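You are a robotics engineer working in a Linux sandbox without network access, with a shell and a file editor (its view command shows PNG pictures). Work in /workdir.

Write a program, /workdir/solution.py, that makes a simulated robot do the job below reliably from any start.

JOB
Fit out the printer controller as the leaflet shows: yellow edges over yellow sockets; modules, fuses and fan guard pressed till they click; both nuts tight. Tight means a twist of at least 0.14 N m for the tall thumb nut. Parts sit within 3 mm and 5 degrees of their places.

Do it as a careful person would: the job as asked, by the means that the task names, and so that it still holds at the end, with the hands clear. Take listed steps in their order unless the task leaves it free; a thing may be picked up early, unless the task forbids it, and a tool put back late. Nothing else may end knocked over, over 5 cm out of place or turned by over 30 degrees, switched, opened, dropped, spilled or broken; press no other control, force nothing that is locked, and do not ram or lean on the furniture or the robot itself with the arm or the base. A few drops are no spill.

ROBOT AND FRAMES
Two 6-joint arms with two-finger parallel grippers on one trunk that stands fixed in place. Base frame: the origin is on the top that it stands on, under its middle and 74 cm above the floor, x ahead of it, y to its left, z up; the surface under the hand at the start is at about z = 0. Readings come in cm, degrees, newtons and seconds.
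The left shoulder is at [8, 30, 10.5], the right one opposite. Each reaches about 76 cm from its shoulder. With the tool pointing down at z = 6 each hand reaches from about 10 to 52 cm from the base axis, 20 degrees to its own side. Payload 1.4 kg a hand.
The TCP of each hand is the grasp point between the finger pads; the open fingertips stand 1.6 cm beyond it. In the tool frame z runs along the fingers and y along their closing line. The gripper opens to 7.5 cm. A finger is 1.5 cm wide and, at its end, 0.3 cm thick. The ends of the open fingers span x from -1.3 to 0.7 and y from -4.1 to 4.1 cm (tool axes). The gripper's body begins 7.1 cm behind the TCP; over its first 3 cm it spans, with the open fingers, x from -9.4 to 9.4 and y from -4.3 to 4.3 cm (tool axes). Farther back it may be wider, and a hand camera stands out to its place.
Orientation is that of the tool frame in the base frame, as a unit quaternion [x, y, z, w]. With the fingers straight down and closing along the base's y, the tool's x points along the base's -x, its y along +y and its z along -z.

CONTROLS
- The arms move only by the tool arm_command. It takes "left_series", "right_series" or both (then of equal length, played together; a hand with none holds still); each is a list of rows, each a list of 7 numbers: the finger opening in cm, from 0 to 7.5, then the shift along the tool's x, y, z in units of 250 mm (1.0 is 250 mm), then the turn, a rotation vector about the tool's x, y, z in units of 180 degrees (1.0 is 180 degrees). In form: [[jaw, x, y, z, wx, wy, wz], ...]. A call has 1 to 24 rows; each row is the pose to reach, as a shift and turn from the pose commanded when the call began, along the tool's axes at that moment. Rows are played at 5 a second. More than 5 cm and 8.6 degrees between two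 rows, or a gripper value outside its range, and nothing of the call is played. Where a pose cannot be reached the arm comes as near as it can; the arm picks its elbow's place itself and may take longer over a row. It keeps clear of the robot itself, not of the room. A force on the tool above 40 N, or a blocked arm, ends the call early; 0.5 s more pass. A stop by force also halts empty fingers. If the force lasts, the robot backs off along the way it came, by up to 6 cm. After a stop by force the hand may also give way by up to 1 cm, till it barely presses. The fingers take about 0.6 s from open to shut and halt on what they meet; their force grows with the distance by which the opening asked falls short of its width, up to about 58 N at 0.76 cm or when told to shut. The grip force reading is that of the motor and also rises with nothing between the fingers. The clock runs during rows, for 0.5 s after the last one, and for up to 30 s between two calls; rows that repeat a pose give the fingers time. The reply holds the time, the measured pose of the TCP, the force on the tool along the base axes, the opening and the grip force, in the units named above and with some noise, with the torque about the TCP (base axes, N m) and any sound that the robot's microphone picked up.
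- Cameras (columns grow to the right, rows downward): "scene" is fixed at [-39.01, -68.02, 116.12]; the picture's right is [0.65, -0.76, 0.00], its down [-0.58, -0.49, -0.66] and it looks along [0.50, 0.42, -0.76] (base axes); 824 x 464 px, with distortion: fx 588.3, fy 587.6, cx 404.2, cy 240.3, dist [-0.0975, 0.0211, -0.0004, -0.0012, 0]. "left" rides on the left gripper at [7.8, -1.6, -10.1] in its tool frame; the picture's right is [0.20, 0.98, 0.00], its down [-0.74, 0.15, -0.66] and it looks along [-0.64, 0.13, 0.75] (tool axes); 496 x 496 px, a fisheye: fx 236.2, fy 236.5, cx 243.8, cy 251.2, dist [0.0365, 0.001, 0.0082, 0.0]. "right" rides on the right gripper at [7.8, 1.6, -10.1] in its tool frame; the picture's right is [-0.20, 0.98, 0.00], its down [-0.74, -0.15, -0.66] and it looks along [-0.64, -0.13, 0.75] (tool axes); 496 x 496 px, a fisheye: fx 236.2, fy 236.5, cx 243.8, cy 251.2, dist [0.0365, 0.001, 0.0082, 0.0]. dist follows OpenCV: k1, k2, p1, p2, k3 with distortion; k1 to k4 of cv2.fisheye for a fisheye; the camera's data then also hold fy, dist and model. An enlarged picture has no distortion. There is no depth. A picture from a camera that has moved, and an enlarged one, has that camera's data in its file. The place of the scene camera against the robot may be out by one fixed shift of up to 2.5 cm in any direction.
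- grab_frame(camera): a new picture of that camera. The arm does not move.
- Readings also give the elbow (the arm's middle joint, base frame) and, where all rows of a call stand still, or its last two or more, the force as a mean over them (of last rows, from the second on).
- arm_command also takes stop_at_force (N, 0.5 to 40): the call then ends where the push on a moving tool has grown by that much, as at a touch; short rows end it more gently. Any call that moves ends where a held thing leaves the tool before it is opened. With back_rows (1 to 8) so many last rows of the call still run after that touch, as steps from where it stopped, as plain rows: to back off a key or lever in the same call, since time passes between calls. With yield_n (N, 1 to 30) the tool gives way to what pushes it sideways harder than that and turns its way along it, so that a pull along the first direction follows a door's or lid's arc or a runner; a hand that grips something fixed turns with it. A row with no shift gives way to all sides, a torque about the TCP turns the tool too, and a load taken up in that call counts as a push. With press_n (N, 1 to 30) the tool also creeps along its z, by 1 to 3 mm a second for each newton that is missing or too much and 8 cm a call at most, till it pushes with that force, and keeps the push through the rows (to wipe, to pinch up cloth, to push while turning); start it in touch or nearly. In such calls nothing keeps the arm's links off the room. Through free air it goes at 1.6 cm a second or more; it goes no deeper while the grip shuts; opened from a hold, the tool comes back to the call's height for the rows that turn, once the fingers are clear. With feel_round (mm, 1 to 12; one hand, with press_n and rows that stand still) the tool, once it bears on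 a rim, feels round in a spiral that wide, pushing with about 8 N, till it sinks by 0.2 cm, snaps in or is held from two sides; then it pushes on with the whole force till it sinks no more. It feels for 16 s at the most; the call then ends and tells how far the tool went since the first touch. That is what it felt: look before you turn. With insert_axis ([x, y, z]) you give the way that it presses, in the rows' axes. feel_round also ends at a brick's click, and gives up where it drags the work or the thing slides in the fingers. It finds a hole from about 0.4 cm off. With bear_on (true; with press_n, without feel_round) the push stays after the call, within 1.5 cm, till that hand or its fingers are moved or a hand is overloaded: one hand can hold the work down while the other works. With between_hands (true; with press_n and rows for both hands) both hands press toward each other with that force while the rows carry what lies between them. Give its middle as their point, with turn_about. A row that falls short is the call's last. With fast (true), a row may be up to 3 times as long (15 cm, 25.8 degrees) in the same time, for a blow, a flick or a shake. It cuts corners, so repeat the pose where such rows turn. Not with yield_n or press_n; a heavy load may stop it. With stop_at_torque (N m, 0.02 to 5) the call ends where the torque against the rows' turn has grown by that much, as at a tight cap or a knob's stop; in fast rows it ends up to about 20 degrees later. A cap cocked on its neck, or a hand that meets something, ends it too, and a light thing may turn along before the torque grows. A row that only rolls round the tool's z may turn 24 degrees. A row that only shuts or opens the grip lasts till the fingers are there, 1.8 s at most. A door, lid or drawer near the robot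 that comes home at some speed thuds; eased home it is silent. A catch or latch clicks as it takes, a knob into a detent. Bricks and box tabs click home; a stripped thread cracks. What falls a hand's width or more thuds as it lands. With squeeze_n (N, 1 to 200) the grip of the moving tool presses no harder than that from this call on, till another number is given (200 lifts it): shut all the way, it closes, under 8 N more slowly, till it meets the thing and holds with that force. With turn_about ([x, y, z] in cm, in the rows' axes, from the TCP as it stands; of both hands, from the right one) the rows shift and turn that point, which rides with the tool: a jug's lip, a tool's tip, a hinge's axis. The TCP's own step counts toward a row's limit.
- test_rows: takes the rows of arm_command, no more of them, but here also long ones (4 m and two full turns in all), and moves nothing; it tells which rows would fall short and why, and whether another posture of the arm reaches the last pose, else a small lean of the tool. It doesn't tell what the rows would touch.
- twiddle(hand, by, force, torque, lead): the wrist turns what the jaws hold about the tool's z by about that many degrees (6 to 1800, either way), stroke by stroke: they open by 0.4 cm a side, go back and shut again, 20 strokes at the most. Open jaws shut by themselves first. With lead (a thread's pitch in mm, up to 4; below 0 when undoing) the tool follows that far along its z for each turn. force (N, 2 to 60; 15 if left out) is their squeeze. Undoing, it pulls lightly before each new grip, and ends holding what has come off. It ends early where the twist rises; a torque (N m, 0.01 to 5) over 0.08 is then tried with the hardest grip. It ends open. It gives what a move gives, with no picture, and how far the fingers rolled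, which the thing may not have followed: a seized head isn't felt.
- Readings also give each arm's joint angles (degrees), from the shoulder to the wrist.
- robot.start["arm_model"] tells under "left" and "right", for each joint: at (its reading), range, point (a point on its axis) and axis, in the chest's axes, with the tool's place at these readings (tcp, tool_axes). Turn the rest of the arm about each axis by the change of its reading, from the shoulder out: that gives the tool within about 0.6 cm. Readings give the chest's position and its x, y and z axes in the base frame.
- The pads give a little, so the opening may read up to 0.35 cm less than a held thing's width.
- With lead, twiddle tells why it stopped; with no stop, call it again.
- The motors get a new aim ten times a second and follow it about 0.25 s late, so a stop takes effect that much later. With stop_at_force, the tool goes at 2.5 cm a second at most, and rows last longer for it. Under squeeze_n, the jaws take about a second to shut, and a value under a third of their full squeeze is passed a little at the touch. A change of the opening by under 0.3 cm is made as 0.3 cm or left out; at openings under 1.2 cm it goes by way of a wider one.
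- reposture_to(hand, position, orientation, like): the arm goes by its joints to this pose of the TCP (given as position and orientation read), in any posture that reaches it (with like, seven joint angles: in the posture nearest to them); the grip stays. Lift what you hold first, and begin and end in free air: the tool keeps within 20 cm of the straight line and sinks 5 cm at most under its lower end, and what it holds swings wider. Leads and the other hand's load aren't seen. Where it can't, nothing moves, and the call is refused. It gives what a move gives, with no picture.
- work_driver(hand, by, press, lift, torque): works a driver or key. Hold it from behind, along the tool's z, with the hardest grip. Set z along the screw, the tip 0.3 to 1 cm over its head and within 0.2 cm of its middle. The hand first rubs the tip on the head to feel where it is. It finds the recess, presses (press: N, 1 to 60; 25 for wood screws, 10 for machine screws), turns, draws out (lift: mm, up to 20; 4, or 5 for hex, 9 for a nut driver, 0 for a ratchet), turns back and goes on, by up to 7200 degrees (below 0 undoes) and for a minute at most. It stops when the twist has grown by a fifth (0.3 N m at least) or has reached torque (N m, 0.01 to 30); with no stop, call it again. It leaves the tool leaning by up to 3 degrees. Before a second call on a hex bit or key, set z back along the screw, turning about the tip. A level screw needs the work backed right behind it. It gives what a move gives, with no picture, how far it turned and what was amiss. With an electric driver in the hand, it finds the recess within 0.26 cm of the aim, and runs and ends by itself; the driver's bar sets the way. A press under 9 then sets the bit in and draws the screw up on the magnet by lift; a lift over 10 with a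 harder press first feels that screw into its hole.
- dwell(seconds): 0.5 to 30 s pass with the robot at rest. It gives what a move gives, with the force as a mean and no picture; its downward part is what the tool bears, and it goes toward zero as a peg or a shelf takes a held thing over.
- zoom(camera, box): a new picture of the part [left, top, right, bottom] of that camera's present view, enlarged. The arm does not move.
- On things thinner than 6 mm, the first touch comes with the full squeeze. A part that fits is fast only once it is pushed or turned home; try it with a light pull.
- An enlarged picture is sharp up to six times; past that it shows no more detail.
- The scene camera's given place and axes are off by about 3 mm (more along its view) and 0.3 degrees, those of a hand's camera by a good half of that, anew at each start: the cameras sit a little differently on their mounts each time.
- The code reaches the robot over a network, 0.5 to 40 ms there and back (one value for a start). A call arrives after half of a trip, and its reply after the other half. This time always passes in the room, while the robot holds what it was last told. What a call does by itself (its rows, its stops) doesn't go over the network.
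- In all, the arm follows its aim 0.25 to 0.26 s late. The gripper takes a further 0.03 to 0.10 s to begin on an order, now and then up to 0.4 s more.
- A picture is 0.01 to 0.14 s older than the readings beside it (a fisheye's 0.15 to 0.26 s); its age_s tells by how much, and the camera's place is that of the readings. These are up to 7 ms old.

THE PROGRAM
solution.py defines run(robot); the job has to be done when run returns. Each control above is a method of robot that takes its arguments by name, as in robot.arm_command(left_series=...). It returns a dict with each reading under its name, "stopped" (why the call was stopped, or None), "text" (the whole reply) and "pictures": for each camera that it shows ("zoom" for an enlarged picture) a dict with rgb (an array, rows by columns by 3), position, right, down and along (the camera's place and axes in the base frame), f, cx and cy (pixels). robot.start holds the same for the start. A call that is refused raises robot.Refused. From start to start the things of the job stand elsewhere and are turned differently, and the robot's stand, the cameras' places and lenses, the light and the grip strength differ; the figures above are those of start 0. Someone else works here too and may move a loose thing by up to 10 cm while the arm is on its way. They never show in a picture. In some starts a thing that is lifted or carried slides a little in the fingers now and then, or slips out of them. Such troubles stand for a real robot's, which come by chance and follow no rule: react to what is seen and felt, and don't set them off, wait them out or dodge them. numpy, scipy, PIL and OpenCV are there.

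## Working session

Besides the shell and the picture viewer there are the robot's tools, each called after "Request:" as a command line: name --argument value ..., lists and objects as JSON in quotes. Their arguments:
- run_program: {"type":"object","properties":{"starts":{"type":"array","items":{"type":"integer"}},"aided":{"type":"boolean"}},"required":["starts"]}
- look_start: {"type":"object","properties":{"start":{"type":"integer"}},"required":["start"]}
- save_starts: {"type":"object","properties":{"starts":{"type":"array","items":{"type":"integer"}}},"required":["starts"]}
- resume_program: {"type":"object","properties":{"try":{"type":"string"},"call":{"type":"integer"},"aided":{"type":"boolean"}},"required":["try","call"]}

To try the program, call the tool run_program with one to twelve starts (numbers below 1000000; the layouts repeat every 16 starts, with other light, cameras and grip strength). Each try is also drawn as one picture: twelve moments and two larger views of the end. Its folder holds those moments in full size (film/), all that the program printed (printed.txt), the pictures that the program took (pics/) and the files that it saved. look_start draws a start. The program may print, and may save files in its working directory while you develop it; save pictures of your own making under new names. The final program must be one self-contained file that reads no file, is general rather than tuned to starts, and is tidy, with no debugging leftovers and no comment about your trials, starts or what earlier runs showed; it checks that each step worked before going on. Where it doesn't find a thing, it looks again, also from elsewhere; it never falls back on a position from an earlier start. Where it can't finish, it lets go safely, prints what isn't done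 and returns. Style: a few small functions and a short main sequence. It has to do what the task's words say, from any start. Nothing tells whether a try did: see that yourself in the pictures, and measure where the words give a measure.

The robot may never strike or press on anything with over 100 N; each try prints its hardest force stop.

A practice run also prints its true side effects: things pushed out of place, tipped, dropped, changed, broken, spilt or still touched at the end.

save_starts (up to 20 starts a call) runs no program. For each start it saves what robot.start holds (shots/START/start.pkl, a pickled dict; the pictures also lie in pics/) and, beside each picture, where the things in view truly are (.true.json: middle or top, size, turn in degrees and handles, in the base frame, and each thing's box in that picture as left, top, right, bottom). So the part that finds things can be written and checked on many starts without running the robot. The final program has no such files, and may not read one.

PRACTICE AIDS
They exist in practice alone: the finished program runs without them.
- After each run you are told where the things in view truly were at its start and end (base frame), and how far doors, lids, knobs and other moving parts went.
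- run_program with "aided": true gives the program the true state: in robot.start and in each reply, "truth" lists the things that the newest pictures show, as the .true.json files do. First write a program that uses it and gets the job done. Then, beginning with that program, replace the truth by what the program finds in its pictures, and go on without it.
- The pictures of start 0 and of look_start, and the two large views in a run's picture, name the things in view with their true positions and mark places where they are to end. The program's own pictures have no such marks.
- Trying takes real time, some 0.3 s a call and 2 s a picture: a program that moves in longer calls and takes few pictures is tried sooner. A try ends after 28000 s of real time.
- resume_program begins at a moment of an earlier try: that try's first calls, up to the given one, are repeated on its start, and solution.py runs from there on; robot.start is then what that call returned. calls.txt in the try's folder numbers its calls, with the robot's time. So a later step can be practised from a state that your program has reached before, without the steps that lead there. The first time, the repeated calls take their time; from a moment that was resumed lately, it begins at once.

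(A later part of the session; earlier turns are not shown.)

```bash
cd /workdir; cat src/a_geometry.py src/b_solids.py src/c_models.py src/d_vision.py
```

```text
import contextlib
import functools
import itertools
from dataclasses import dataclass, field

import cv2
import numpy as np
from scipy.optimize import least_squares
from scipy.spatial.transform import Rotation

# ---------------------------------------------------------------- poses (4 x 4, or stacks of them; cm, degrees)

X, Y, Z = np.eye(3)


def pose(position=(0, 0, 0), axes=np.eye(3)):
    position, axes = np.asarray(position, float), np.asarray(axes, float)
    result = np.zeros(np.broadcast_shapes(position.shape[:-1], axes.shape[:-2]) + (4, 4))
    result[..., :3, :3], result[..., :3, 3], result[..., 3, 3] = axes, position, 1
    return result


def length(vector):
    return np.linalg.norm(vector, axis=-1)


def unit(vector):
    return np.asarray(vector, float) / np.maximum(length(vector), 1e-12)[..., None]


def turn(axis, degrees, centre=(0, 0, 0)):
    """The turn about an axis through the centre."""
    x, y, z = unit(axis)
    cross, angle = np.array([[0, -z, y], [z, 0, -x], [-y, x, 0]]), np.radians(degrees)[..., None, None]
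    axes = np.eye(3) + np.sin(angle) * cross + (1 - np.cos(angle)) * (cross @ cross)
    return pose(centre - axes @ np.asarray(centre, float), axes)


def inverse(frame):
    axes = np.swapaxes(frame[..., :3, :3], -1, -2)
    return pose(-(axes @ frame[..., :3, 3:])[..., 0], axes)


def moved(frame, points):
    """Points given in a frame, as seen from outside it; a stack of frames gives a stack of results."""
    points = np.asarray(points, float)
    origin = frame[..., :3, 3] if points.ndim == 1 else frame[..., None, :3, 3]
    return points @ np.swapaxes(frame[..., :3, :3], -1, -2) + origin


def from_twist(twist):
    """The pose for a shift and a rotation vector in radians."""
    return pose(twist[:3], cv2.Rodrigues(np.array(twist[3:], float))[0])


def to_twist(frame):
    return np.concatenate([frame[..., :3, 3], Rotation.from_matrix(frame[..., :3, :3]).as_rotvec()], -1)


def apart(first, second):
    """Distance and angle between two poses."""
    twist = to_twist(inverse(first) @ second)
    return length(twist[..., :3]), np.degrees(length(twist[..., 3:]))


def between(first, second, share):
    return first @ from_twist(share * to_twist(inverse(first) @ second))


def angle_between(first, second):
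    return np.degrees(np.arccos(np.clip((unit(first) * unit(second)).sum(-1), -1, 1)))


def swing(axis, first, second):
    """The angle about the axis that takes the first direction towards the second."""
    flat = (first * second).sum(-1) - (first @ axis) * (second @ axis)
    return np.degrees(np.arctan2(np.cross(first, second) @ axis, flat))


def frame_along(z_axis, x_hint, position=(0, 0, 0)):
    y_axis = unit(np.cross(z_axis, x_hint))
    z_axis = np.broadcast_to(unit(z_axis), y_axis.shape)
    return pose(position, np.stack([np.cross(y_axis, z_axis), y_axis, z_axis], -1))
# ---------------------------------------------------------------- colours

MAT = np.array([66, 92, 119]) / 255
PALETTE = {  # ranges of hue, saturation and brightness, once a picture is balanced on the mat
    "blue": (218, 234, 0.55, 1.00, 0.10, 9.00),
    "red": (-2, 9, 0.50, 1.00, 0.12, 9.00),
    "green": (115, 138, 0.35, 1.00, 0.14, 9.00),
    "yellow": (39, 54, 0.55, 1.00, 0.12, 9.00),
    "teal": (165, 190, 0.45, 1.00, 0.07, 9.00),
    "dark": (-180, 180, 0.00, 0.22, 0.00, 0.27),
    "grey": (-180, 180, 0.00, 0.16, 0.08, 0.60),
    "light": (-180, 180, 0.00, 0.20, 0.22, 9.00),
    "board": (124, 145, 0.28, 0.62, 0.12, 0.60),
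    "mat": (205, 214, 0.33, 0.52, 0.12, 0.80),
    "wood": (26, 35, 0.48, 0.72, 0.12, 1.00),
    "pink": (-15, -5, 0.30, 0.45, 0.25, 1.20),
    "hole": (-180, 180, 0.00, 1.00, 0.00, 9.00),
}
COLOURS, RANGES, NOTHING = list(PALETTE), np.array(list(PALETTE.values()), np.float32), -1
BACKGROUND = np.array([dict(mat=1, wood=1, pink=1, dark=0.3, board=0.3, light=0.1).get(c, 0) for c in COLOURS], np.float32)


def likeness(rgb, ranges):
    """From 0 to 1: how well pixels fit ranges of the palette. Dull and dark pixels are judged leniently."""
    hue, saturation, value = np.moveaxis(cv2.cvtColor(rgb, cv2.COLOR_RGB2HSV)[..., None], -2, 0)
    hue_from, hue_to, dullest, fullest, darkest, brightest = np.moveaxis(ranges, -1, 0)
    off_hue = abs((hue - (hue_from + hue_to) / 2 + 180) % 360 - 180) - (hue_to - hue_from) / 2
    misses = (off_hue / (3.5 + 0.5 / (saturation * value + 0.001)),
              np.maximum(dullest - saturation, saturation - fullest) / (0.07 + 0.012 / (value + 0.001)),
              np.maximum(darkest - value, value - brightest) / (0.02 + 0.2 * value))
    return np.exp(-sum(np.maximum(miss, 0) ** 2 for miss in misses))


# ---------------------------------------------------------------- shapes made of convex solids

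def prism(outline, low, high, colour):
    """A solid as its lower ring, its upper ring (both anticlockwise) and its colour."""
    rings = [np.column_stack([outline, np.full(len(outline), z)]) for z in (low, high)]
    return rings[0], rings[1], colour


def box(x, y, long, wide, low, high, colour, corner=0.0):
    outline = np.array([(1, 1), (-1, 1), (-1, -1), (1, -1)]) * (long / 2 - corner, wide / 2 - corner) + (x, y)
    if corner:
        angles = np.radians(np.arange(4)[:, None] * 90 + np.linspace(0, 90, 4))
        outline = outline[:, None] + corner * np.stack([np.cos(angles), np.sin(angles)], -1)
    return prism(outline.reshape(-1, 2), low, high, colour)


def rod(x, y, diameter, low, high, colour, sides=14):
    angles = np.arange(sides) * 2 * np.pi / sides
    return prism((x, y) + diameter / 2 * np.column_stack([np.cos(angles), np.sin(angles)]), low, high, colour)


def bar(start, end, radius):
    """A block about a line."""
    frame = frame_along(end - start, X + 0.3 * Y, start)
    return placed(frame, [rod(0, 0, 2.1 * radius, -radius, length(end - start) + radius, "dark", 8)])[0]


def placed(frame, solids):
    return [(moved(frame, low), moved(frame, high), colour) for low, high, colour in solids]


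class Shape:
    """Convex solids that can be hit by rays, with points spaced along their edges."""

    def __init__(self, solids, spacing=0.1):
        self.solids, self.spans = solids, []
        normals, anchors, corners, edges = [], [], [], []
        for low, high, _ in solids:
            n, face, corner = len(low), len(normals), len(corners)
            self.spans.append(slice(face, face + n + 2))
            cap = unit(np.cross(low[1] - low[0], low[-1] - low[0]))
            normals += [*unit(np.cross(np.roll(low, -1, 0) - low, high - low)), -cap, cap]
            anchors += [*low, low[0], high[0]]
            corners += [*low, *high]
            for i, j in zip(range(n), np.roll(range(n), -1)):
                edges += [(corner + i, corner + j, face + i, face + n),
                          (corner + n + i, corner + n + j, face + i, face + n + 1),
                          (corner + j, corner + n + j, face + i, face + j)]
        self.normals, self.corners, edges = np.array(normals), np.array(corners), np.array(edges)
        self.offsets = (self.normals * anchors).sum(1)
        self.colours = np.array([COLOURS.index(solid[2]) for solid in solids])
        self.centre = (self.corners.min(0) + self.corners.max(0)) / 2
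        self.radius = length(self.corners - self.centre).max()
        counts = np.floor(length(self.corners[edges[:, 1]] - self.corners[edges[:, 0]]) / spacing + 0.7).astype(int)
        shares = np.concatenate([(np.arange(count) + 0.5) / max(count, 1) for count in counts])[:, None]
        start, end, *self.faces = np.repeat(edges, counts, axis=0).T
        along = self.corners[end] - self.corners[start]
        self.points, self.tangents = self.corners[start] + shares * along, unit(along)
        self.sharp = (self.normals[self.faces[0]] * self.normals[self.faces[1]]).sum(1) < 0.6

    def cast(self, eye, rays):
        """For rays from one point: how many ray lengths away each hits, and the colour that it hits."""
        rays, normals = rays.T.astype(np.float32), self.normals.astype(np.float32)
        heights = (self.offsets - self.normals @ eye).astype(np.float32)[:, None]
        depth, colour = np.full(rays.shape[1], np.inf, np.float32), np.full(rays.shape[1], NOTHING)
        for span, paint in zip(self.spans, self.colours):
            slopes = normals[span] @ rays + np.float32(1e-12)
            steps = heights[span] / slopes
            enter, leave = np.where(slopes < 0, steps, -1e9).max(0), np.where(slopes > 0, steps, 1e9).min(0)
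            hit = (enter > 0) & (enter <= leave) & (enter < depth)
            depth[hit], colour[hit] = enter[hit], paint
        return depth, colour

    def facing_edges(self, eye):
        """Indices of the edge points that make a line as seen from the eye, unless something hides them."""
        one, other = (self.normals @ eye > self.offsets)[np.array(self.faces)]
        return np.flatnonzero((one != other) | (one & other & self.sharp))

    def clearance(self, points):
        """At least how far points lie outside the shape."""
        heights = self.normals @ points.reshape(-1, 3).T - self.offsets[:, None]
        return np.min([heights[span].max(0) for span in self.spans], 0).reshape(points.shape[:-1])
# ---------------------------------------------------------------- the things of the job, to size
# A part's origin is under its middle, its z is the way that it is fitted up, and its yellow edge is at +y.

PITCH, DECAL, QUADRANTS = 0.254, 0.002, list(itertools.product((1, -1), repeat=2))
PCB_TOP, SOCKET_TOP, SEATED, STUD_Y, FAN_HOLES = 1.34, 2.13, 1.53, 9.2, 1.6


def pin_rows(apart_by, yellow_pins, dark_pins):
    solids = []
    for y, count, colour in ((apart_by / 2, yellow_pins, "yellow"), (-apart_by / 2, dark_pins, "dark")):
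        solids += [box((k - (count - 1) / 2) * PITCH, y, 0.066, 0.066, 0, 0.6, "yellow") for k in range(count)]
        solids.append(box(0, y, count * PITCH, 0.24, 0.6, 0.85, colour))
    return solids


def driver_solids(colour):
    fins = [box(0, 0.24 * k, 1.4, 0.1, 1.3, 2.3, colour) for k in range(-2, 3)]
    return pin_rows(1.27, 8, 8) + fins + [box(0, 0, 2.03, 1.51, 0.85, 1.0, "dark"), box(0, 0, 1.4, 1.07, 1.0, 1.3, colour),
                                          box(0, 0.65, 2.0, 0.19, 1.0, 1.1, "yellow")]


def relay_solids():
    return pin_rows(1.0, 6, 4) + [box(0, 0, 1.87, 1.56, 0.86, 2.35, "grey"), box(0, 0.68, 1.77, 0.22, 2.35, 2.38, "yellow")]


def radio_solids():
    return pin_rows(2.0, 7, 7) + [box(0.3, 0, 2.89, 2.39, 0.85, 0.99, "blue"), box(-0.06, 0, 1.54, 1.45, 0.99, 1.48, "light"),
                                  box(0, 1.09, 1.72, 0.215, 0.99, 1.08, "yellow")]


def fuse_solids(colour):
    blades = [box(0, y, 0.06, 0.53, 0, 0.63, "light") for y in (0.47, -0.47)]
    return blades + [box(0, 0, 0.38, 1.9, 0.63, 1.58, colour), box(0, 0, 0.5, 1.9, 1.58, 1.875, colour)]


def bore(x, y, diameter, height, sides=14):
    return rod(x, y, diameter, -DECAL, height + DECAL, "hole", sides)


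def nut_solids():
    return [rod(0, 0, 1.31, 0, 0.4, "yellow", 24), rod(0, 0, 1.96, 0.4, 3.8, "dark", 32), bore(0, 0, 0.72, 3.8)]


def fan_solids():
    holes = [bore(a * FAN_HOLES, b * FAN_HOLES, 0.49, 1) for a, b in QUADRANTS]
    return holes + [box(0, 0, 4.02, 4.02, 0, 1, "dark", 0.32), rod(0, 0, 3.7, -DECAL, 1 + DECAL, "dark", 32),
                    rod(0, 0, 1.51, 1, 1 + 2 * DECAL, "light", 24)]


def guard_solids():
    holes = [bore(a * FAN_HOLES, b * FAN_HOLES, 0.44, 0.79) for a, b in QUADRANTS]
    bars = [box(0, y, 2 * np.sqrt(1.33 ** 2 - y ** 2), 0.16, -2 * DECAL, 0.79 + 2 * DECAL, "yellow") for y in (-0.9, -0.3, 0.3, 0.9)]
    return holes + bars + [box(0, 0, 4.2, 4.2, 0, 0.79, "yellow", 0.3), bore(0, 0, 2.66, 0.79, 32)]


def lid_solids():
    solids = [box(0, 0, 11.4, 16.4, 0, 3.2, "light"), box(0, 0, 4.8, 4.8, 3.2, 4.59, "teal", 0.42),
              rod(0, 0, 3.6, 4.59, 4.59 + DECAL, "teal", 32)]
    solids += [rod(a * FAN_HOLES, b * FAN_HOLES, 0.38, 4.59, 6.15, "teal") for a, b in QUADRANTS]
    for side in (1, -1):
        solids += [box(0, side * STUD_Y, 2, 2, 0, 0.68, "light", 0.2), rod(0, side * STUD_Y, 0.65, 0.68, 0.68 + DECAL, "hole")]
        solids += [box(0, side * (4.2 + 0.7 * k), 6, 0.24, 3.2, 3.2 + DECAL, "dark") for k in range(5)]
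    return solids


DRIVER_SPOTS, RELAY_SPOTS = [(2.6, 5.4), (2.6, 1.8), (2.6, -1.8), (2.6, -5.4)], [(-2.4, 5.4), (-2.4, 1.8)]
RADIO_SPOT, FUSE_SPOTS = (-2.6, -1.9), {"green": (-3.6, -5.6), "red": (-1.0, -5.6)}


def socket(x, y, long, wide, colour, wall=0.085):
    return [box(x, y, long, wide, PCB_TOP, SOCKET_TOP, colour),
            box(x, y, long - 2 * wall, wide - 2 * wall, SOCKET_TOP, SOCKET_TOP + DECAL, "dark")]


def module_sockets(x, y, apart_by, yellow_pins, dark_pins):
    return (socket(x, y + apart_by / 2, yellow_pins * PITCH + 0.205, 0.5, "yellow")
            + socket(x, y - apart_by / 2, dark_pins * PITCH + 0.205, 0.5, "dark")
            + [box(x, y, 2.45, 2.86, PCB_TOP, PCB_TOP + DECAL, "light"), box(x, y, 2.31, 2.71, PCB_TOP, PCB_TOP + 2 * DECAL, "board")])


def board_solids():
    """The plate with its tray and circuit board; the origin is under the plate's middle."""
    solids = [box(0, 0, 16, 24, 0, 0.4, "dark", 0.6), box(0, 0, 10, 15, 0.4, PCB_TOP, "board")]
    for side in (1, -1):
        solids += [box(side * 5.56, 0, 0.3, 16.42, 0.4, 1.62, "light"), box(0, side * 8.06, 11.42, 0.3, 0.4, 1.62, "light"),
                   box(0, side * 9.16, 2, 1.9, 0.4, 1.56, "light", 0.2), rod(0, side * STUD_Y, 0.55, 1.56, 3.07, "grey")]
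    for spots, *sizes in ((DRIVER_SPOTS, 1.27, 8, 8), (RELAY_SPOTS, 1.0, 6, 4), ([RADIO_SPOT], 2.0, 7, 7)):
        solids += [solid for spot in spots for solid in module_sockets(*spot, *sizes)]
    solids += [solid for colour, spot in FUSE_SPOTS.items() for solid in socket(*spot, 0.66, 2.0, colour, 0.165)]
    solids += [rod(4.3, y, 0.65, PCB_TOP, 1.98, "light") for y in (-3.6, 0, 3.6)]
    return solids + [box(-0.2, 3.6, 1.0, 1.2, PCB_TOP, 1.455, "dark")]
# ---------------------------------------------------------------- finding a shape in a picture

CELLS, FINER = 28, 3  # a template's width in cells, and the pixels across a cell


class View:
    """A picture, the pose of its camera and the shapes that are known to be in the way."""

    def __init__(self, picture, gain, camera, blockers=()):
        self.rgb = (picture["rgb"] * (gain / 255)).astype(np.float32)
        self.focal, self.middle, self.fisheye = picture["f"], np.array([picture["cx"], picture["cy"]]), picture.get("dist")
        self.camera, self.eye, self.blockers, self.blurs = camera, camera[:3, 3], list(blockers), {}

    def pixels(self, points):
        return self.project(moved(inverse(self.camera), points))

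    def project(self, local):
        if self.fisheye is None:
            return self.middle + self.focal * local[..., :2] / np.maximum(local[..., 2:], 1e-3)
        angle = np.arctan2(length(local[..., :2]), local[..., 2]).clip(0, 1.6)[..., None]
        return self.middle + self.focal * unit(local[..., :2]) * angle * np.polyval([*self.fisheye[::-1], 1], angle ** 2)

    def shows(self, points, margin=3):
        """Which points are in the picture and not hidden by a blocker."""
        pixels, flat = self.pixels(points), points.reshape(-1, 3)
        shown = ((pixels > margin) & (pixels < np.array(self.rgb.shape[1::-1]) - 1 - margin)).all(-1)
        for shape, frame in self.blockers:
            rays = (flat - self.eye) @ frame[:3, :3]
            shown &= (shape.cast(moved(inverse(frame), self.eye), rays)[0] > 1).reshape(shown.shape)
        return shown

    def sample(self, pixels, step):
        """The colours at pixels that lie about a step apart."""
        level = max(0, round(2 * np.log2(max(step, 1))))
        if level not in self.blurs:
            self.blurs[level] = cv2.GaussianBlur(self.rgb, (0, 0), 0.6 * 2 ** (level / 2))
        return cv2.remap(self.blurs[level], pixels.astype(np.float32), None, cv2.INTER_LINEAR, borderMode=cv2.BORDER_REPLICATE)

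    def facing(self, point):
        """Axes that look from the camera straight at a point."""
        return frame_along(point - self.eye, self.camera[:3, 0])


def grid(count, step):
    """A square of points about the origin of the xy plane."""
    line = (np.arange(count) - (count - 1) / 2) * step
    return np.stack([*np.meshgrid(line, line), np.zeros((count, count))], -1)


def pooled(image):
    return cv2.resize(image, None, fx=1 / FINER, fy=1 / FINER, interpolation=cv2.INTER_AREA).reshape(
        len(image) // FINER, len(image) // FINER, -1)


def evidence(rgb):
    """For each colour, the log odds that a pixel shows it rather than some background."""
    alike = likeness(rgb, RANGES)
    odds = np.log((alike + 0.03) / ((alike * BACKGROUND).max(-1, keepdims=True) + 0.03))
    return odds * (np.array(COLOURS) != "hole")


def patch(view, frame, cell, cells, colours):
    """Evidence of colours and of edge directions in a square that faces the camera."""
    points = moved(frame, grid(cells * FINER, cell / FINER))
    rgb = view.sample(view.pixels(points), cell / FINER * view.focal / length(frame[:3, 3] - view.eye))
    across, down = (cv2.Sobel(rgb ** 0.75, -1, *order) / 8 for order in ((1, 0), (0, 1)))
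    edges = np.dstack([(across ** 2 - down ** 2).sum(2), 2 * (across * down).sum(2)])
    edges = cv2.GaussianBlur(edges / (length(edges)[..., None] + 0.02 ** 2), (0, 0), 0.6 * FINER)
    shown = view.shows(moved(frame, grid(cells, cell)))
    return pooled(np.dstack([evidence(rgb)[..., colours], edges])) * shown[..., None]


def open_edges(shape, eye, among):
    """Those of some edge points that the shape doesn't hide itself."""
    rays = shape.points[among] - eye
    return among[(1 - shape.cast(eye, rays)[0]) * length(rays) < 0.012]


def template(shape, frame, distance, cell):
    """What patch() should show of a shape that has this pose in the patch's frame."""
    eye, back = np.array([0, 0, -distance]), inverse(frame)
    hit = shape.cast(moved(back, eye), (grid(CELLS * 2, cell / 2) - eye).reshape(-1, 3) @ frame[:3, :3])[1]
    cover = (hit[:, None] == np.unique(shape.colours)).reshape(CELLS, 2, CELLS, 2, -1).mean((1, 3))
    shown = open_edges(shape, moved(back, eye), shape.facing_edges(moved(back, eye)))
    start, end = (moved(frame, shape.points[shown] + share * shape.tangents[shown]) - eye for share in (0, 0.01))
    start, end = (points[:, :2] / points[:, 2:] * distance / cell + CELLS / 2 for points in (start, end))
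    inside = ((start > 0) & (start < CELLS)).all(1)
    direction = (end - start)[inside] @ (1, 1j)
    edges = np.zeros((CELLS, CELLS), complex)
    np.add.at(edges, tuple(start[inside].astype(int).T[::-1]), -(direction / (abs(direction) + 1e-9)) ** 2)
    edges *= 6 / np.maximum(abs(edges), 1)
    return np.dstack([cover, edges.real, edges.imag]).astype(np.float32)


def best_shifts(view, shape, templates, frame, cell, spread):
    """For each template its best score, and where in the frame's plane it lies then."""
    extra = int(np.ceil(spread / cell))
    features = patch(view, frame, cell, CELLS + 2 * extra, np.unique(shape.colours))
    windows = np.lib.stride_tricks.sliding_window_view(features, templates.shape[1:])
    scores = templates.reshape(len(templates), -1) @ windows.reshape((2 * extra + 1) ** 2, -1).T
    return scores.max(1), grid(2 * extra + 1, cell).reshape(-1, 3)[scores.argmax(1)]


class Outline:
    """The edge points of a shape that a view should show, with the colours on either side of each."""

    def __init__(self, view, shape, frame, most=700):
        eye = moved(inverse(frame), view.eye)
        among = shape.facing_edges(eye)
        among = among[view.shows(moved(frame, shape.points[among]), 5)]
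        self.thinning = len(among) // (2 * most) + 1
        among = open_edges(shape, eye, among[:: self.thinning])
        self.view, self.points, self.tangents = view, shape.points[among], shape.tangents[among]
        rays = self.points - eye
        aside = unit(np.cross(self.tangents, rays)) * length(rays)[:, None] * 1.5 / view.focal
        sides = shape.cast(eye, np.concatenate([rays - aside, rays + aside]))[1].reshape(2, -1)
        self.ranges, self.bare = RANGES[sides][:, :, None, None], (sides == NOTHING)[..., None]

    def match(self, frame, reach):
        """For each point: the normal of its edge, how many pixels along it the edge shows, and how surely."""
        pixels = self.view.pixels(moved(frame, self.points))
        tangents = unit(self.view.pixels(moved(frame, self.points + 0.01 * self.tangents)) - pixels)
        normals, step = tangents[:, ::-1] * (1, -1), max(0.75, reach / 5)
        offsets = np.arange(-int(2 * reach / step) - 2, int(2 * reach / step) + 3) * step
        line = pixels[:, None] + offsets[:, None] * normals[:, None]
        one, other = (self.view.sample(line + side * max(step, 1) * tangents[:, None], step) for side in (-1, 1))
        rgb = (one + other) / 2
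        across = length(np.gradient(rgb ** 0.75, axis=1)) * max(1, 1 / step)
        crossing = across > length(one ** 0.75 - other ** 0.75)
        peak = (across >= np.roll(across, 1, 1)) & (across > np.roll(across, -1, 1)) & (abs(offsets) < offsets[-2])
        before, after = (np.where(bare, 1, 0.25 + 0.75 * np.roll(likeness(rgb, ranges)[..., 0], shift, 1))
                         for bare, ranges, shift in zip(self.bare, self.ranges, (2, -2)))
        strength = peak * crossing * before * after * across ** 2 / (across ** 2 + 0.018 ** 2)
        weights = strength * np.exp(-0.5 * (offsets / reach) ** 2)
        rows, best = np.arange(len(pixels)), weights.argmax(1).clip(1, len(offsets) - 2)
        low, top, high = (across[rows, best + k] for k in (-1, 0, 1))
        found = offsets[best] + step * np.clip(0.5 * (low - high) / np.minimum(low - 2 * top + high, -1e-9), -0.5, 0.5)
        return normals, found, weights[rows, best] ** 2 / (weights.sum(1) + 0.03), strength[rows, best]

    def slopes(self, frame, normals, pivot):
        """How many pixels each edge moves for a shift of the shape and for a turn about the pivot."""
        local = inverse(self.view.camera) @ frame
        points = moved(local, self.points)
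        pull = np.column_stack([normals, -(normals * points[:, :2]).sum(1) / points[:, 2]]) @ local[:3, :3]
        pull *= self.view.focal / points[:, 2:]
        return np.hstack([pull, np.cross(self.points - pivot, pull)])


@dataclass
class Sighting:
    frame: np.ndarray
    share: float = 0.0  # of the edge points that should show, how many were found
    count: int = 0

    @property
    def weight(self):
        return (self.share - 0.12) * self.count


def fit(view, shape, start, reach, leeway=(0.5, 10)):
    """Draws a shape's edges onto the picture's, from about reach cm away. What the picture leaves open stays
    within about the leeway (cm, degrees) of the start."""
    outline = Outline(view, shape, start)
    if len(outline.points) < 12:
        return Sighting(start)
    frame, pivot = start, pose(outline.points.mean(0))
    stiffness = 1 / np.repeat([leeway[0], np.radians(leeway[1])], 3) ** 2
    first = max(2.0, reach * view.focal / length(moved(start, pivot[:3, 3]) - view.eye))
    for count, reach in enumerate([*np.geomspace(first, 1.5, 7), 1.5]):
        if count in (3, 6):
            outline = Outline(view, shape, frame)
            if len(outline.points) < 12:
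                return Sighting(start)
        normals, found, weights, strength = outline.match(frame, reach)
        slopes, change = outline.slopes(frame, normals, pivot[:3, 3]), np.zeros(6)
        home = to_twist(inverse(frame @ pivot) @ start @ pivot)
        for _ in range(5):
            weighted = slopes.T * (weights / (0.16 * reach ** 2 + (found - slopes @ change) ** 2))
            change = np.linalg.solve(weighted @ slopes + np.diag(stiffness), weighted @ found + stiffness * home)
        frame = frame @ pivot @ from_twist(change) @ inverse(pivot)
    return Sighting(frame, np.mean(strength * np.exp(-0.5 * (found - slopes @ change) ** 2)), len(found) * outline.thinning)


def colour_odds(view, shape, frame):
    """The evidence for a shape's colours at each point of a grid where it should show."""
    centre = moved(frame, shape.centre)
    points = moved(pose(centre) @ view.facing(centre), grid(36, shape.radius / 18))
    hit = shape.cast(moved(inverse(frame), view.eye), (points - view.eye).reshape(-1, 3) @ frame[:3, :3])[1]
    odds = evidence(view.sample(view.pixels(points), 2)).reshape(len(hit), -1)
    used = np.flatnonzero((hit != NOTHING) & view.shows(points).ravel())
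    return odds[used, hit[used]]


def ranked(view, shape, sightings):
    """The sightings by how much of the picture they explain, the best first."""
    most = max(sighting.count for sighting in sightings) + 1
    return sorted(sightings, key=lambda s: -s.weight / most - colour_odds(view, shape, s.frame).sum() / 3000)


def track(view, shape, guesses, spread, focus=None, radius=None, leeway=(0.5, 10), tries=1):
    """Finds a shape within spread cm of one of some poses, judged by what lies within radius of its focus."""
    focus, cell = shape.centre if focus is None else focus, 2 * (radius or shape.radius) / CELLS
    centre = moved(guesses[0], focus)
    frame = pose(centre) @ view.facing(centre)
    templates = np.array([template(shape, inverse(frame) @ guess, length(centre - view.eye), cell) for guess in guesses])
    scores, shifts = best_shifts(view, shape, templates, frame, cell, spread)
    starts = [pose(frame[:3, :3] @ shifts[k]) @ guesses[k] for k in np.argsort(-scores)[:tries]]
    return max((fit(view, shape, start, cell, leeway) for start in starts), key=lambda sighting: sighting.weight)


def attitudes(count):
    """Turns that show a thing from evenly spread sides."""
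    heights, angles = np.linspace(-1, 1, 2 * count + 1)[1::2], np.arange(count) * np.pi * (3 - np.sqrt(5))
    sides = np.column_stack([np.sqrt(1 - heights ** 2) * np.cos(angles), np.sqrt(1 - heights ** 2) * np.sin(angles), heights])
    return inverse(frame_along(sides, X + 0.01 * Y))


@functools.cache
def all_round(shape):
    frames = attitudes(140) @ pose(-shape.centre)
    return frames, np.array([template(shape, frame, 16, 2 * shape.radius / CELLS) for frame in frames])


def search(view, shape, centre, symmetries, spread=0.6, tries=7):
    """Finds a shape near a point, however it lies."""
    frames, templates = all_round(shape)
    cell, found, starts = 2 * shape.radius / CELLS, [], []
    for spin in range(0, 360, 15):
        frame = pose(centre) @ view.facing(centre) @ turn(Z, spin)
        scores, shifts = best_shifts(view, shape, templates, frame, cell, spread)
        found += zip(scores, frame @ pose(shifts) @ frames)
    for _, start in sorted(found, key=lambda entry: -entry[0])[:400]:
        if len(starts) < tries and all(apart(start @ symmetries, other)[1].min() > 22 for other in starts):
            starts.append(start)
    rough = ranked(view, shape, [fit(view, shape, start, 1.3 * cell, (1, 15)) for start in starts])
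    nudges = [turn(axis, 9, shape.centre) for axis in (X, -X, Y, -Y, Z, -Z)] + [turn(Z, 180)]
    starts = [sighting.frame for sighting in rough[:3]] + [rough[0].frame @ nudge for nudge in nudges]
    return ranked(view, shape, rough[:1] + [fit(view, shape, start, cell, (1, 15)) for start in starts])[0]
```

```bash
cd /workdir; cat src/e_kinds.py src/f_chain.py src/g_arm.py
```

```text
# ---------------------------------------------------------------- kinds of parts, and the leaflet's steps

def turns(count):
    return turn(Z, np.arange(count) * 360 / count)


@dataclass(eq=False)
class Kind:
    name: str
    shape: Shape
    looks: dict  # square cm of each colour that it shows on the chart, the telling one first
    lying_height: float  # of its middle, as it lies about
    top: tuple  # taken from above: the height of the fingertips, and its widths along x and y there
    side: tuple = ()  # taken from the side: the height of the fingers' edge, and its widths there
    ways_round: int = 1  # in how many turns about its z it fits
    entry: float = 0.6  # how far above its place it first meets what takes it
    clicks: bool = True
    rises: tuple = (0,)  # how much higher it may also be taken from above
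    most_lean: float = 42  # of the tool that fits it
    reversible: bool = False

    @property
    def symmetries(self):
        return turns(self.ways_round)

    @property
    def likenesses(self):
        """All turns that leave it looking the same."""
        return np.concatenate([self.symmetries @ turn(X, flip, self.shape.centre) for flip in (0, 180)[: 1 + self.reversible]])


def driver(name, colour):
    return Kind(name, Shape(driver_solids(colour)), {colour: 2.2, "yellow": 0.6}, 0.9, (1.4, 1.4, 1.07), (1.2, 2.03, 1.51), rises=(0, 0.25))


def fuse(colour):
    return Kind(f"{colour} fuse", Shape(fuse_solids(colour), 0.07), {colour: 2.2}, 0.4, (1.25, 0.5, 1.9), (1.15, 0.38, 1.9), 2, rises=(0, 0.15))


AXIS_DRIVER, FEED_DRIVER = driver("axis driver", "blue"), driver("feed driver", "red")
GREEN_FUSE, RED_FUSE = fuse("green"), fuse("red")
RELAY = Kind("relay", Shape(relay_solids()), dict(dull=3.8, yellow=0.2), 0.9, (1.55, 1.87, 1.56), (1.4, 1.87, 1.56), rises=(0, 0.25))
RADIO = Kind("radio", Shape(radio_solids()), dict(blue=1.8, dull=4.3), 0.9, (0.7, 2.89, 2.39), (1.2, 2.89, 2.39))
LID = Kind("lid", Shape(lid_solids(), 0.2), dict(teal=12, dull=3), 3.1, (3.45, 4.8, 4.8), (), 2, 1.47, False)
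NUT = Kind("thumb nut", Shape(nut_solids()), dict(dull=6, yellow=0.3), 1, (2.75, 1.96, 1.96), (2.2, 1.96, 1.96), 24, 0.8, False, most_lean=7)
FAN = Kind("fan", Shape(fan_solids()), dict(dull=13), 0.5, (0.15, 4.02, 4.02), (0.9, 4.02, 4.02), 4, 1.6, False)
GUARD = Kind("fan guard", Shape(guard_solids()), dict(yellow=17), 0.4, (0.12, 4.2, 4.2), (), 2, reversible=True)
KINDS = [AXIS_DRIVER, FEED_DRIVER, RELAY, RADIO, GREEN_FUSE, RED_FUSE, LID, NUT, FAN, GUARD]
ALIKE = [{AXIS_DRIVER, RADIO, RELAY, NUT, FAN}, {FEED_DRIVER, RED_FUSE}]
BOARD = Shape(board_solids(), 0.15)
LEAFLET = Shape(placed(turn(Y, -63), [box(14.85, 0, 29.7, 42, -0.1, 0, "light")]), 0.5)

LID_REST = 1.6
STEPS = ([(AXIS_DRIVER, (*spot, SEATED)) for spot in DRIVER_SPOTS[:3]] + [(FEED_DRIVER, (*DRIVER_SPOTS[3], SEATED))]
         + [(RELAY, (*spot, SEATED)) for spot in RELAY_SPOTS] + [(RADIO, (*RADIO_SPOT, SEATED))]
         + [(GREEN_FUSE, (*FUSE_SPOTS["green"], SEATED)), (RED_FUSE, (*FUSE_SPOTS["red"], SEATED))]
         + [(LID, (0, 0, LID_REST)), (NUT, (0, STUD_Y, 2.3)), (NUT, (0, -STUD_Y, 2.3))]
         + [(FAN, (0, 0, LID_REST + 4.59)), (GUARD, (0, 0, LID_REST + 5.59))])
# ---------------------------------------------------------------- the chain of an arm's joints

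JOINTS = [0, 1, 3, 4, 5, 6]


class Chain:
    """Kinematics of one arm: an upright axis, three parallel ones and a wrist of two that cross."""

    def __init__(self, model, chest):
        self.rest, self.limits = np.array(model["at"])[JOINTS], np.array(model["range"])[JOINTS]
        self.points, self.axes = np.array(model["point"])[JOINTS] + chest, unit(np.array(model["axis"])[JOINTS])
        self.rest_tool = frame_along(model["tool_axes"][2], model["tool_axes"][0], np.add(model["tcp"], chest))
        self.wrist = self.points[5] + self.axes[5] * ((self.points[4] - self.points[5]) @ self.axes[5])

    def motions(self, joints):
        """How each link has moved from the rest posture."""
        changes = np.moveaxis(joints - self.rest, -1, 0)
        return list(itertools.accumulate(map(turn, self.axes, changes, self.points), np.matmul))

    def tool(self, joints):
        return self.motions(joints)[-1] @ self.rest_tool

    def solve(self, tool):
        """The joint angles for a pose of the tool, whatever their limits; NaN where it is too far away."""
        (base, shoulder, elbow, pitch), (upright, level) = self.points[:4], self.axes[:2]
        motion, pointing = tool @ inverse(self.rest_tool), self.axes[5]
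        first = swing(upright, self.wrist - base, moved(motion, self.wrist) - base)
        motion = turn(upright, -first, base) @ motion
        aim = motion[..., :3, :3] @ pointing
        lean = swing(level, pointing, aim)
        fifth = swing(self.axes[4], pointing, (turn(level, -lean) @ motion)[..., :3, :3] @ pointing)
        reach = moved(motion, self.wrist) - moved(turn(level, lean), self.wrist - pitch) - shoulder
        upper, lower = elbow - shoulder, pitch - elbow
        cosine = (length(reach) ** 2 - upper @ upper - lower @ lower) / (2 * length(upper) * length(lower))
        third = np.degrees(np.arccos(np.where(abs(cosine) < 1, cosine, np.nan))) - swing(level, upper, lower)
        second = swing(level, upper + moved(turn(level, third), lower), reach)
        rolled = (turn(self.axes[4], -fifth) @ turn(level, -lean) @ motion)[..., :3, :3] @ level
        changes = np.stack([first, second, third, lean - second - third, fifth, swing(pointing, level, rolled)], -1)
        return (self.rest + changes + 180) % 360 - 180

    def slack(self, joints):
        """Degrees left to the nearest joint limit."""
        return np.nan_to_num(np.minimum(joints - self.limits[:, 0], self.limits[:, 1] - joints).min(-1), nan=-180)
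# ---------------------------------------------------------------- an arm with its hand and camera

TIP, WIDEST, DOWN = 1.6, 7.5, turn(Y, 180)
ROW_UNITS = np.repeat([25, np.pi], 3)
FINGER = [(-5.6, -7.0, 0.62, 0.39, 2.59), (-0.97, -2.8, 0.57, 0.07, 0.74), (TIP, -0.58, 0.58, 0.0, 0.3)]  # z, x range, y range


class Setback(Exception):
    """Something went otherwise than planned, and the step has to be taken up again."""


class Missing(Exception):
    """Something that the job needs isn't there."""


class NoWay(Setback):
    """A move can't be made, and so it wasn't begun."""


@functools.cache
def fingers(gap, spacing=0.5):
    solids = []
    for side in (1, -1):
        rings = [box((x0 + x1) / 2, side * (gap + y0 + y1) / 2, x1 - x0, y1 - y0, z, z, "dark")[0] for z, x0, x1, y0, y1 in FINGER]
        solids += [(low, high, "dark") for low, high in itertools.pairwise(rings)]
    return Shape(solids, spacing)


@functools.cache
def finger_points(gap):
    """Points along the fingers' edges, as spheres of no radius."""
    shape = fingers(gap, 0.7)
    points = np.unique(np.concatenate([shape.corners, shape.points]).round(2), axis=0)
    return np.pad(points[(points[:, 2] > -2.5) | (np.arange(len(points)) % 3 == 0) | (points[:, 0] < -6.9)], ((0, 0), (0, 1)))


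def palm(camera):
    """Lines with a radius that enclose the hand behind its fingers, in the tool's frame."""
    lines = [((-4.4, 0, -16), (-4.4, 0, -10), 4), ((-7.3, -3, -7.8), (-7.3, 3, -7.8), 2.4), ((-1.5, -3, -7.8), (-1.5, 3, -7.8), 2.4),
             ((1, 0, -12), camera - 2 * Z, 1.6), (camera, camera + (1, 0, -2), 2.3)]
    return [(np.array(start), np.array(end), radius) for start, end, radius in lines]


def beads(start, end, radius):
    """Spheres along a line, as rows of centre and radius."""
    return np.linspace((*start, radius), (*end, radius), int(length(end - start) / radius) + 2)


def camera_of(picture):
    return frame_along(picture["along"], picture["right"], picture["position"])


def gain_of(picture):
    """The factors that give the mat its usual colour."""
    rgb = picture["rgb"].reshape(-1, 3) / 255
    mat = rgb[(rgb[:, 2] > 1.3 * rgb[:, 0]) & (rgb[:, 2] > 0.1)]
    return MAT / np.median(mat, 0) if len(mat) > 500 else np.ones(3)


class Arm:
    """Its joints are off their readings by offsets, and its base by a shift; every pose here is meant to be a true one."""

    def __init__(self, robot, side):
        self.robot, self.side, self.other = robot, side, None
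        self.chain = Chain(robot.start["arm_model"][side], np.round(robot.start["chest position"], 1))
        picture = robot.start["pictures"][side]
        self.gain, self.offsets, self.shift = gain_of(picture), np.zeros(6), np.zeros(3)
        self.mount = self.stated_mount = inverse(self.chain.rest_tool) @ camera_of(picture)
        self.lens = View(picture, self.gain, np.eye(4))
        self.read(robot.start)
        self.opening, self.load, self.held = WIDEST, None, None
        self.limbs, self.sightings = self.measure_limbs(), []
        self.palm_spheres = np.concatenate([beads(*line) for line in palm(self.mount[:3, 3])])
        self.palm_solids = [bar(*line) for line in palm(self.mount[:3, 3])]

    def measure_limbs(self):
        """Lines with a radius that enclose the links behind the hand: (link, start, end, radius) in the rest posture."""
        base, shoulder, elbow, pitch, yaw, _ = self.chain.points
        return [(0, base * (1, 1, 0), shoulder, 5), (1, shoulder, elbow, 4.5), (2, elbow + 3 * Z, pitch, 5.5), (3, pitch, yaw, 4),
                (4, yaw, self.chain.wrist, 4)]

    def hand_spheres(self, opening):
        return np.concatenate([self.palm_spheres, finger_points(round(opening, 1))])

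    def hand_solids(self, opening):
        return self.palm_solids + fingers(round(opening, 1)).solids

    def read(self, reply):
        axes = Rotation.from_quat(reply[f"{self.side}_orientation"]).as_matrix()
        self.reading, self.gap = pose(reply[f"{self.side}_position"], axes), reply[f"{self.side}_finger_gap"]
        self.motors = self.motors_for(self.reading, np.array(reply[f"{self.side}_joint angles"])[JOINTS])
        self.force = np.array(reply[f"{self.side}_contact_force"])

    def motors_for(self, reading, roughly):
        motors = self.chain.solve(reading)
        return motors if abs(motors - roughly).max() < 2 else roughly

    @property
    def tool(self):
        return self.tool_at(self.motors)

    def motions(self, motors):
        return [pose(self.shift) @ motion for motion in self.chain.motions(motors + self.offsets)]

    def tool_at(self, motors):
        return self.motions(motors)[-1] @ self.chain.rest_tool

    def solve(self, tool):
        return self.chain.solve(pose(-self.shift) @ tool) - self.offsets

    def slack(self, tool):
        """Degrees that the joints have to spare at a pose, a nearly straight elbow counting as a limit."""
        motors = self.solve(tool)
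        return np.minimum(self.chain.slack(motors), np.nan_to_num(motors[..., 2], nan=-180) - 12)

    def spheres(self, motors, opening=None):
        """Centres and radii that cover the moving links, the hand and its load (or the bare hand, at an opening)."""
        motions = self.motions(motors)
        groups = [(motions[link], beads(*line)) for link, *line in self.limbs[1:]]
        groups.append((motions[-1] @ self.chain.rest_tool, self.hand_spheres(opening or self.width)))
        if self.load and not opening:
            points = self.load.shape.points[:: len(self.load.shape.points) // 60]
            groups.append((groups[-1][0] @ self.held, np.pad(points, ((0, 0), (0, 1)))))
        return (np.concatenate([moved(frame, spheres[:, :3]) for frame, spheres in groups], -2),
                np.concatenate([spheres[:, 3] for _, spheres in groups]))

    @property
    def width(self):
        return self.gap if self.load else self.opening

    def link_solids(self, motors):
        motions = self.motions(motors)
        return [bar(*moved(motions[link], [start, end]), radius) for link, start, end, radius in self.limbs]

    def solids(self):
        load = placed(self.held, [box(*self.load.shape.centre[:2], *np.ptp(self.load.shape.corners, 0)[:2], 0,
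                                      2 * self.load.shape.centre[2], "dark")]) if self.load else []
        return self.link_solids(self.motors) + placed(self.tool, self.hand_solids(self.width) + load)

    def call(self, control, **arguments):
        try:
            reply = getattr(self.robot, control)(**arguments)
        except self.robot.Refused as refusal:
            raise NoWay(str(refusal)) from None
        self.read(reply)
        self.other.read(reply)
        return reply

    def play(self, postures, still=2, **options):
        """Takes the motors through some postures, and gives the robot's words about it."""
        readings, base, words = self.chain.tool(np.array([*postures] + [postures[-1]] * still)), self.reading, ""
        for chunk in np.array_split(readings, len(readings) // 23 + 1):
            rows = [[self.opening, *row] for row in (to_twist(inverse(base) @ chunk) / ROW_UNITS).tolist()]
            reply = self.call("arm_command", **{f"{self.side}_series": rows}, **options)
            base, words = chunk[-1], words + reply["text"]
            if reply["stopped"]:
                raise Setback(reply["stopped"])
        return words

    def steps(self, corners, step=4.5):
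        """Postures along straight joint moves, as far apart as two rows may be."""
        fine = np.concatenate([np.linspace(start, end, 60) for start, end in itertools.pairwise(corners)])
        distances, angles = apart(self.chain.tool(fine[:-1]), self.chain.tool(fine[1:]))
        progress = np.r_[0, np.cumsum(np.maximum(distances / step, angles / 7.6))]
        marks = np.linspace(0, progress[-1], int(progress[-1]) + 2)[1:]
        return np.column_stack([np.interp(marks, progress, joint) for joint in fine.T])

    def line(self, start, end):
        """Postures for a straight move of the tool, or None if it can't be made."""
        tools = np.array([between(start, end, share) for share in np.linspace(0, 1, 6)[1:]])
        return list(self.solve(tools)) if self.chain.slack(self.solve(tools)).min() > 0.5 else None

    def slide(self, tool, step=2.5, **options):
        line = self.line(self.tool, tool)
        if line is None:
            raise NoWay("the arm can't make a move")
        return self.play(self.steps([self.motors, *line], step), **options)

    def settle(self, tool, within=0.1, tries=3, point=TIP * Z, step=1.0):
        """Slides to a pose, and again while friction leaves a point of the tool short of it."""
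        for _ in range(tries):
            self.slide(tool, step, still=1)
            if length(moved(self.tool, point) - moved(tool, point)) < within:
                break

    def grip(self, opening):
        self.opening = float(np.clip(opening, 0, WIDEST))
        self.call("arm_command", **{f"{self.side}_series": [[self.opening, 0, 0, 0, 0, 0, 0]] * 2})

    def view(self, picture):
        """The picture with the camera's true pose, and both arms as blockers."""
        self.motors = self.motors_for(camera_of(picture) @ inverse(self.stated_mount), self.motors)
        own = fingers(round(self.gap, 1)).solids + [box(-4, 0, 10, 11, -20, -5.4, "dark")]
        arms = Shape(self.other.solids() + self.link_solids(self.motors)[:2], 99)
        return View(picture, self.gain, self.tool @ self.mount, [(Shape(own, 99), self.tool), (arms, np.eye(4))])

    def wide_view(self):
        return self.view(self.robot.grab_frame(camera=self.side)["pictures"][self.side])

    def close_view(self, point, radius):
        local, size = moved(inverse(self.tool @ self.mount), point), len(self.lens.rgb)
        half = np.clip(self.lens.focal * np.arctan(radius / length(local)), size / 12, size / 2.5)
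        middle = np.clip(self.lens.project(local), half, size - half)
        box_ = [int(edge) for edge in (*(middle - half), *(middle + half))]
        return self.view(self.robot.zoom(camera=self.side, box=box_)["pictures"]["zoom"])

    def find_fingers(self):
        """Corrects the camera's mount by where the fingers show."""
        view = self.close_view(moved(self.tool, -Z), 6)
        view.blockers = []
        seen = fit(view, fingers(round(self.gap, 2), 0.1), self.tool, 0.3, (0.15, 0.01))
        if seen.share > 0.15 and apart(seen.frame, self.tool)[0] < 0.5:
            self.mount = inverse(seen.frame) @ view.camera
```

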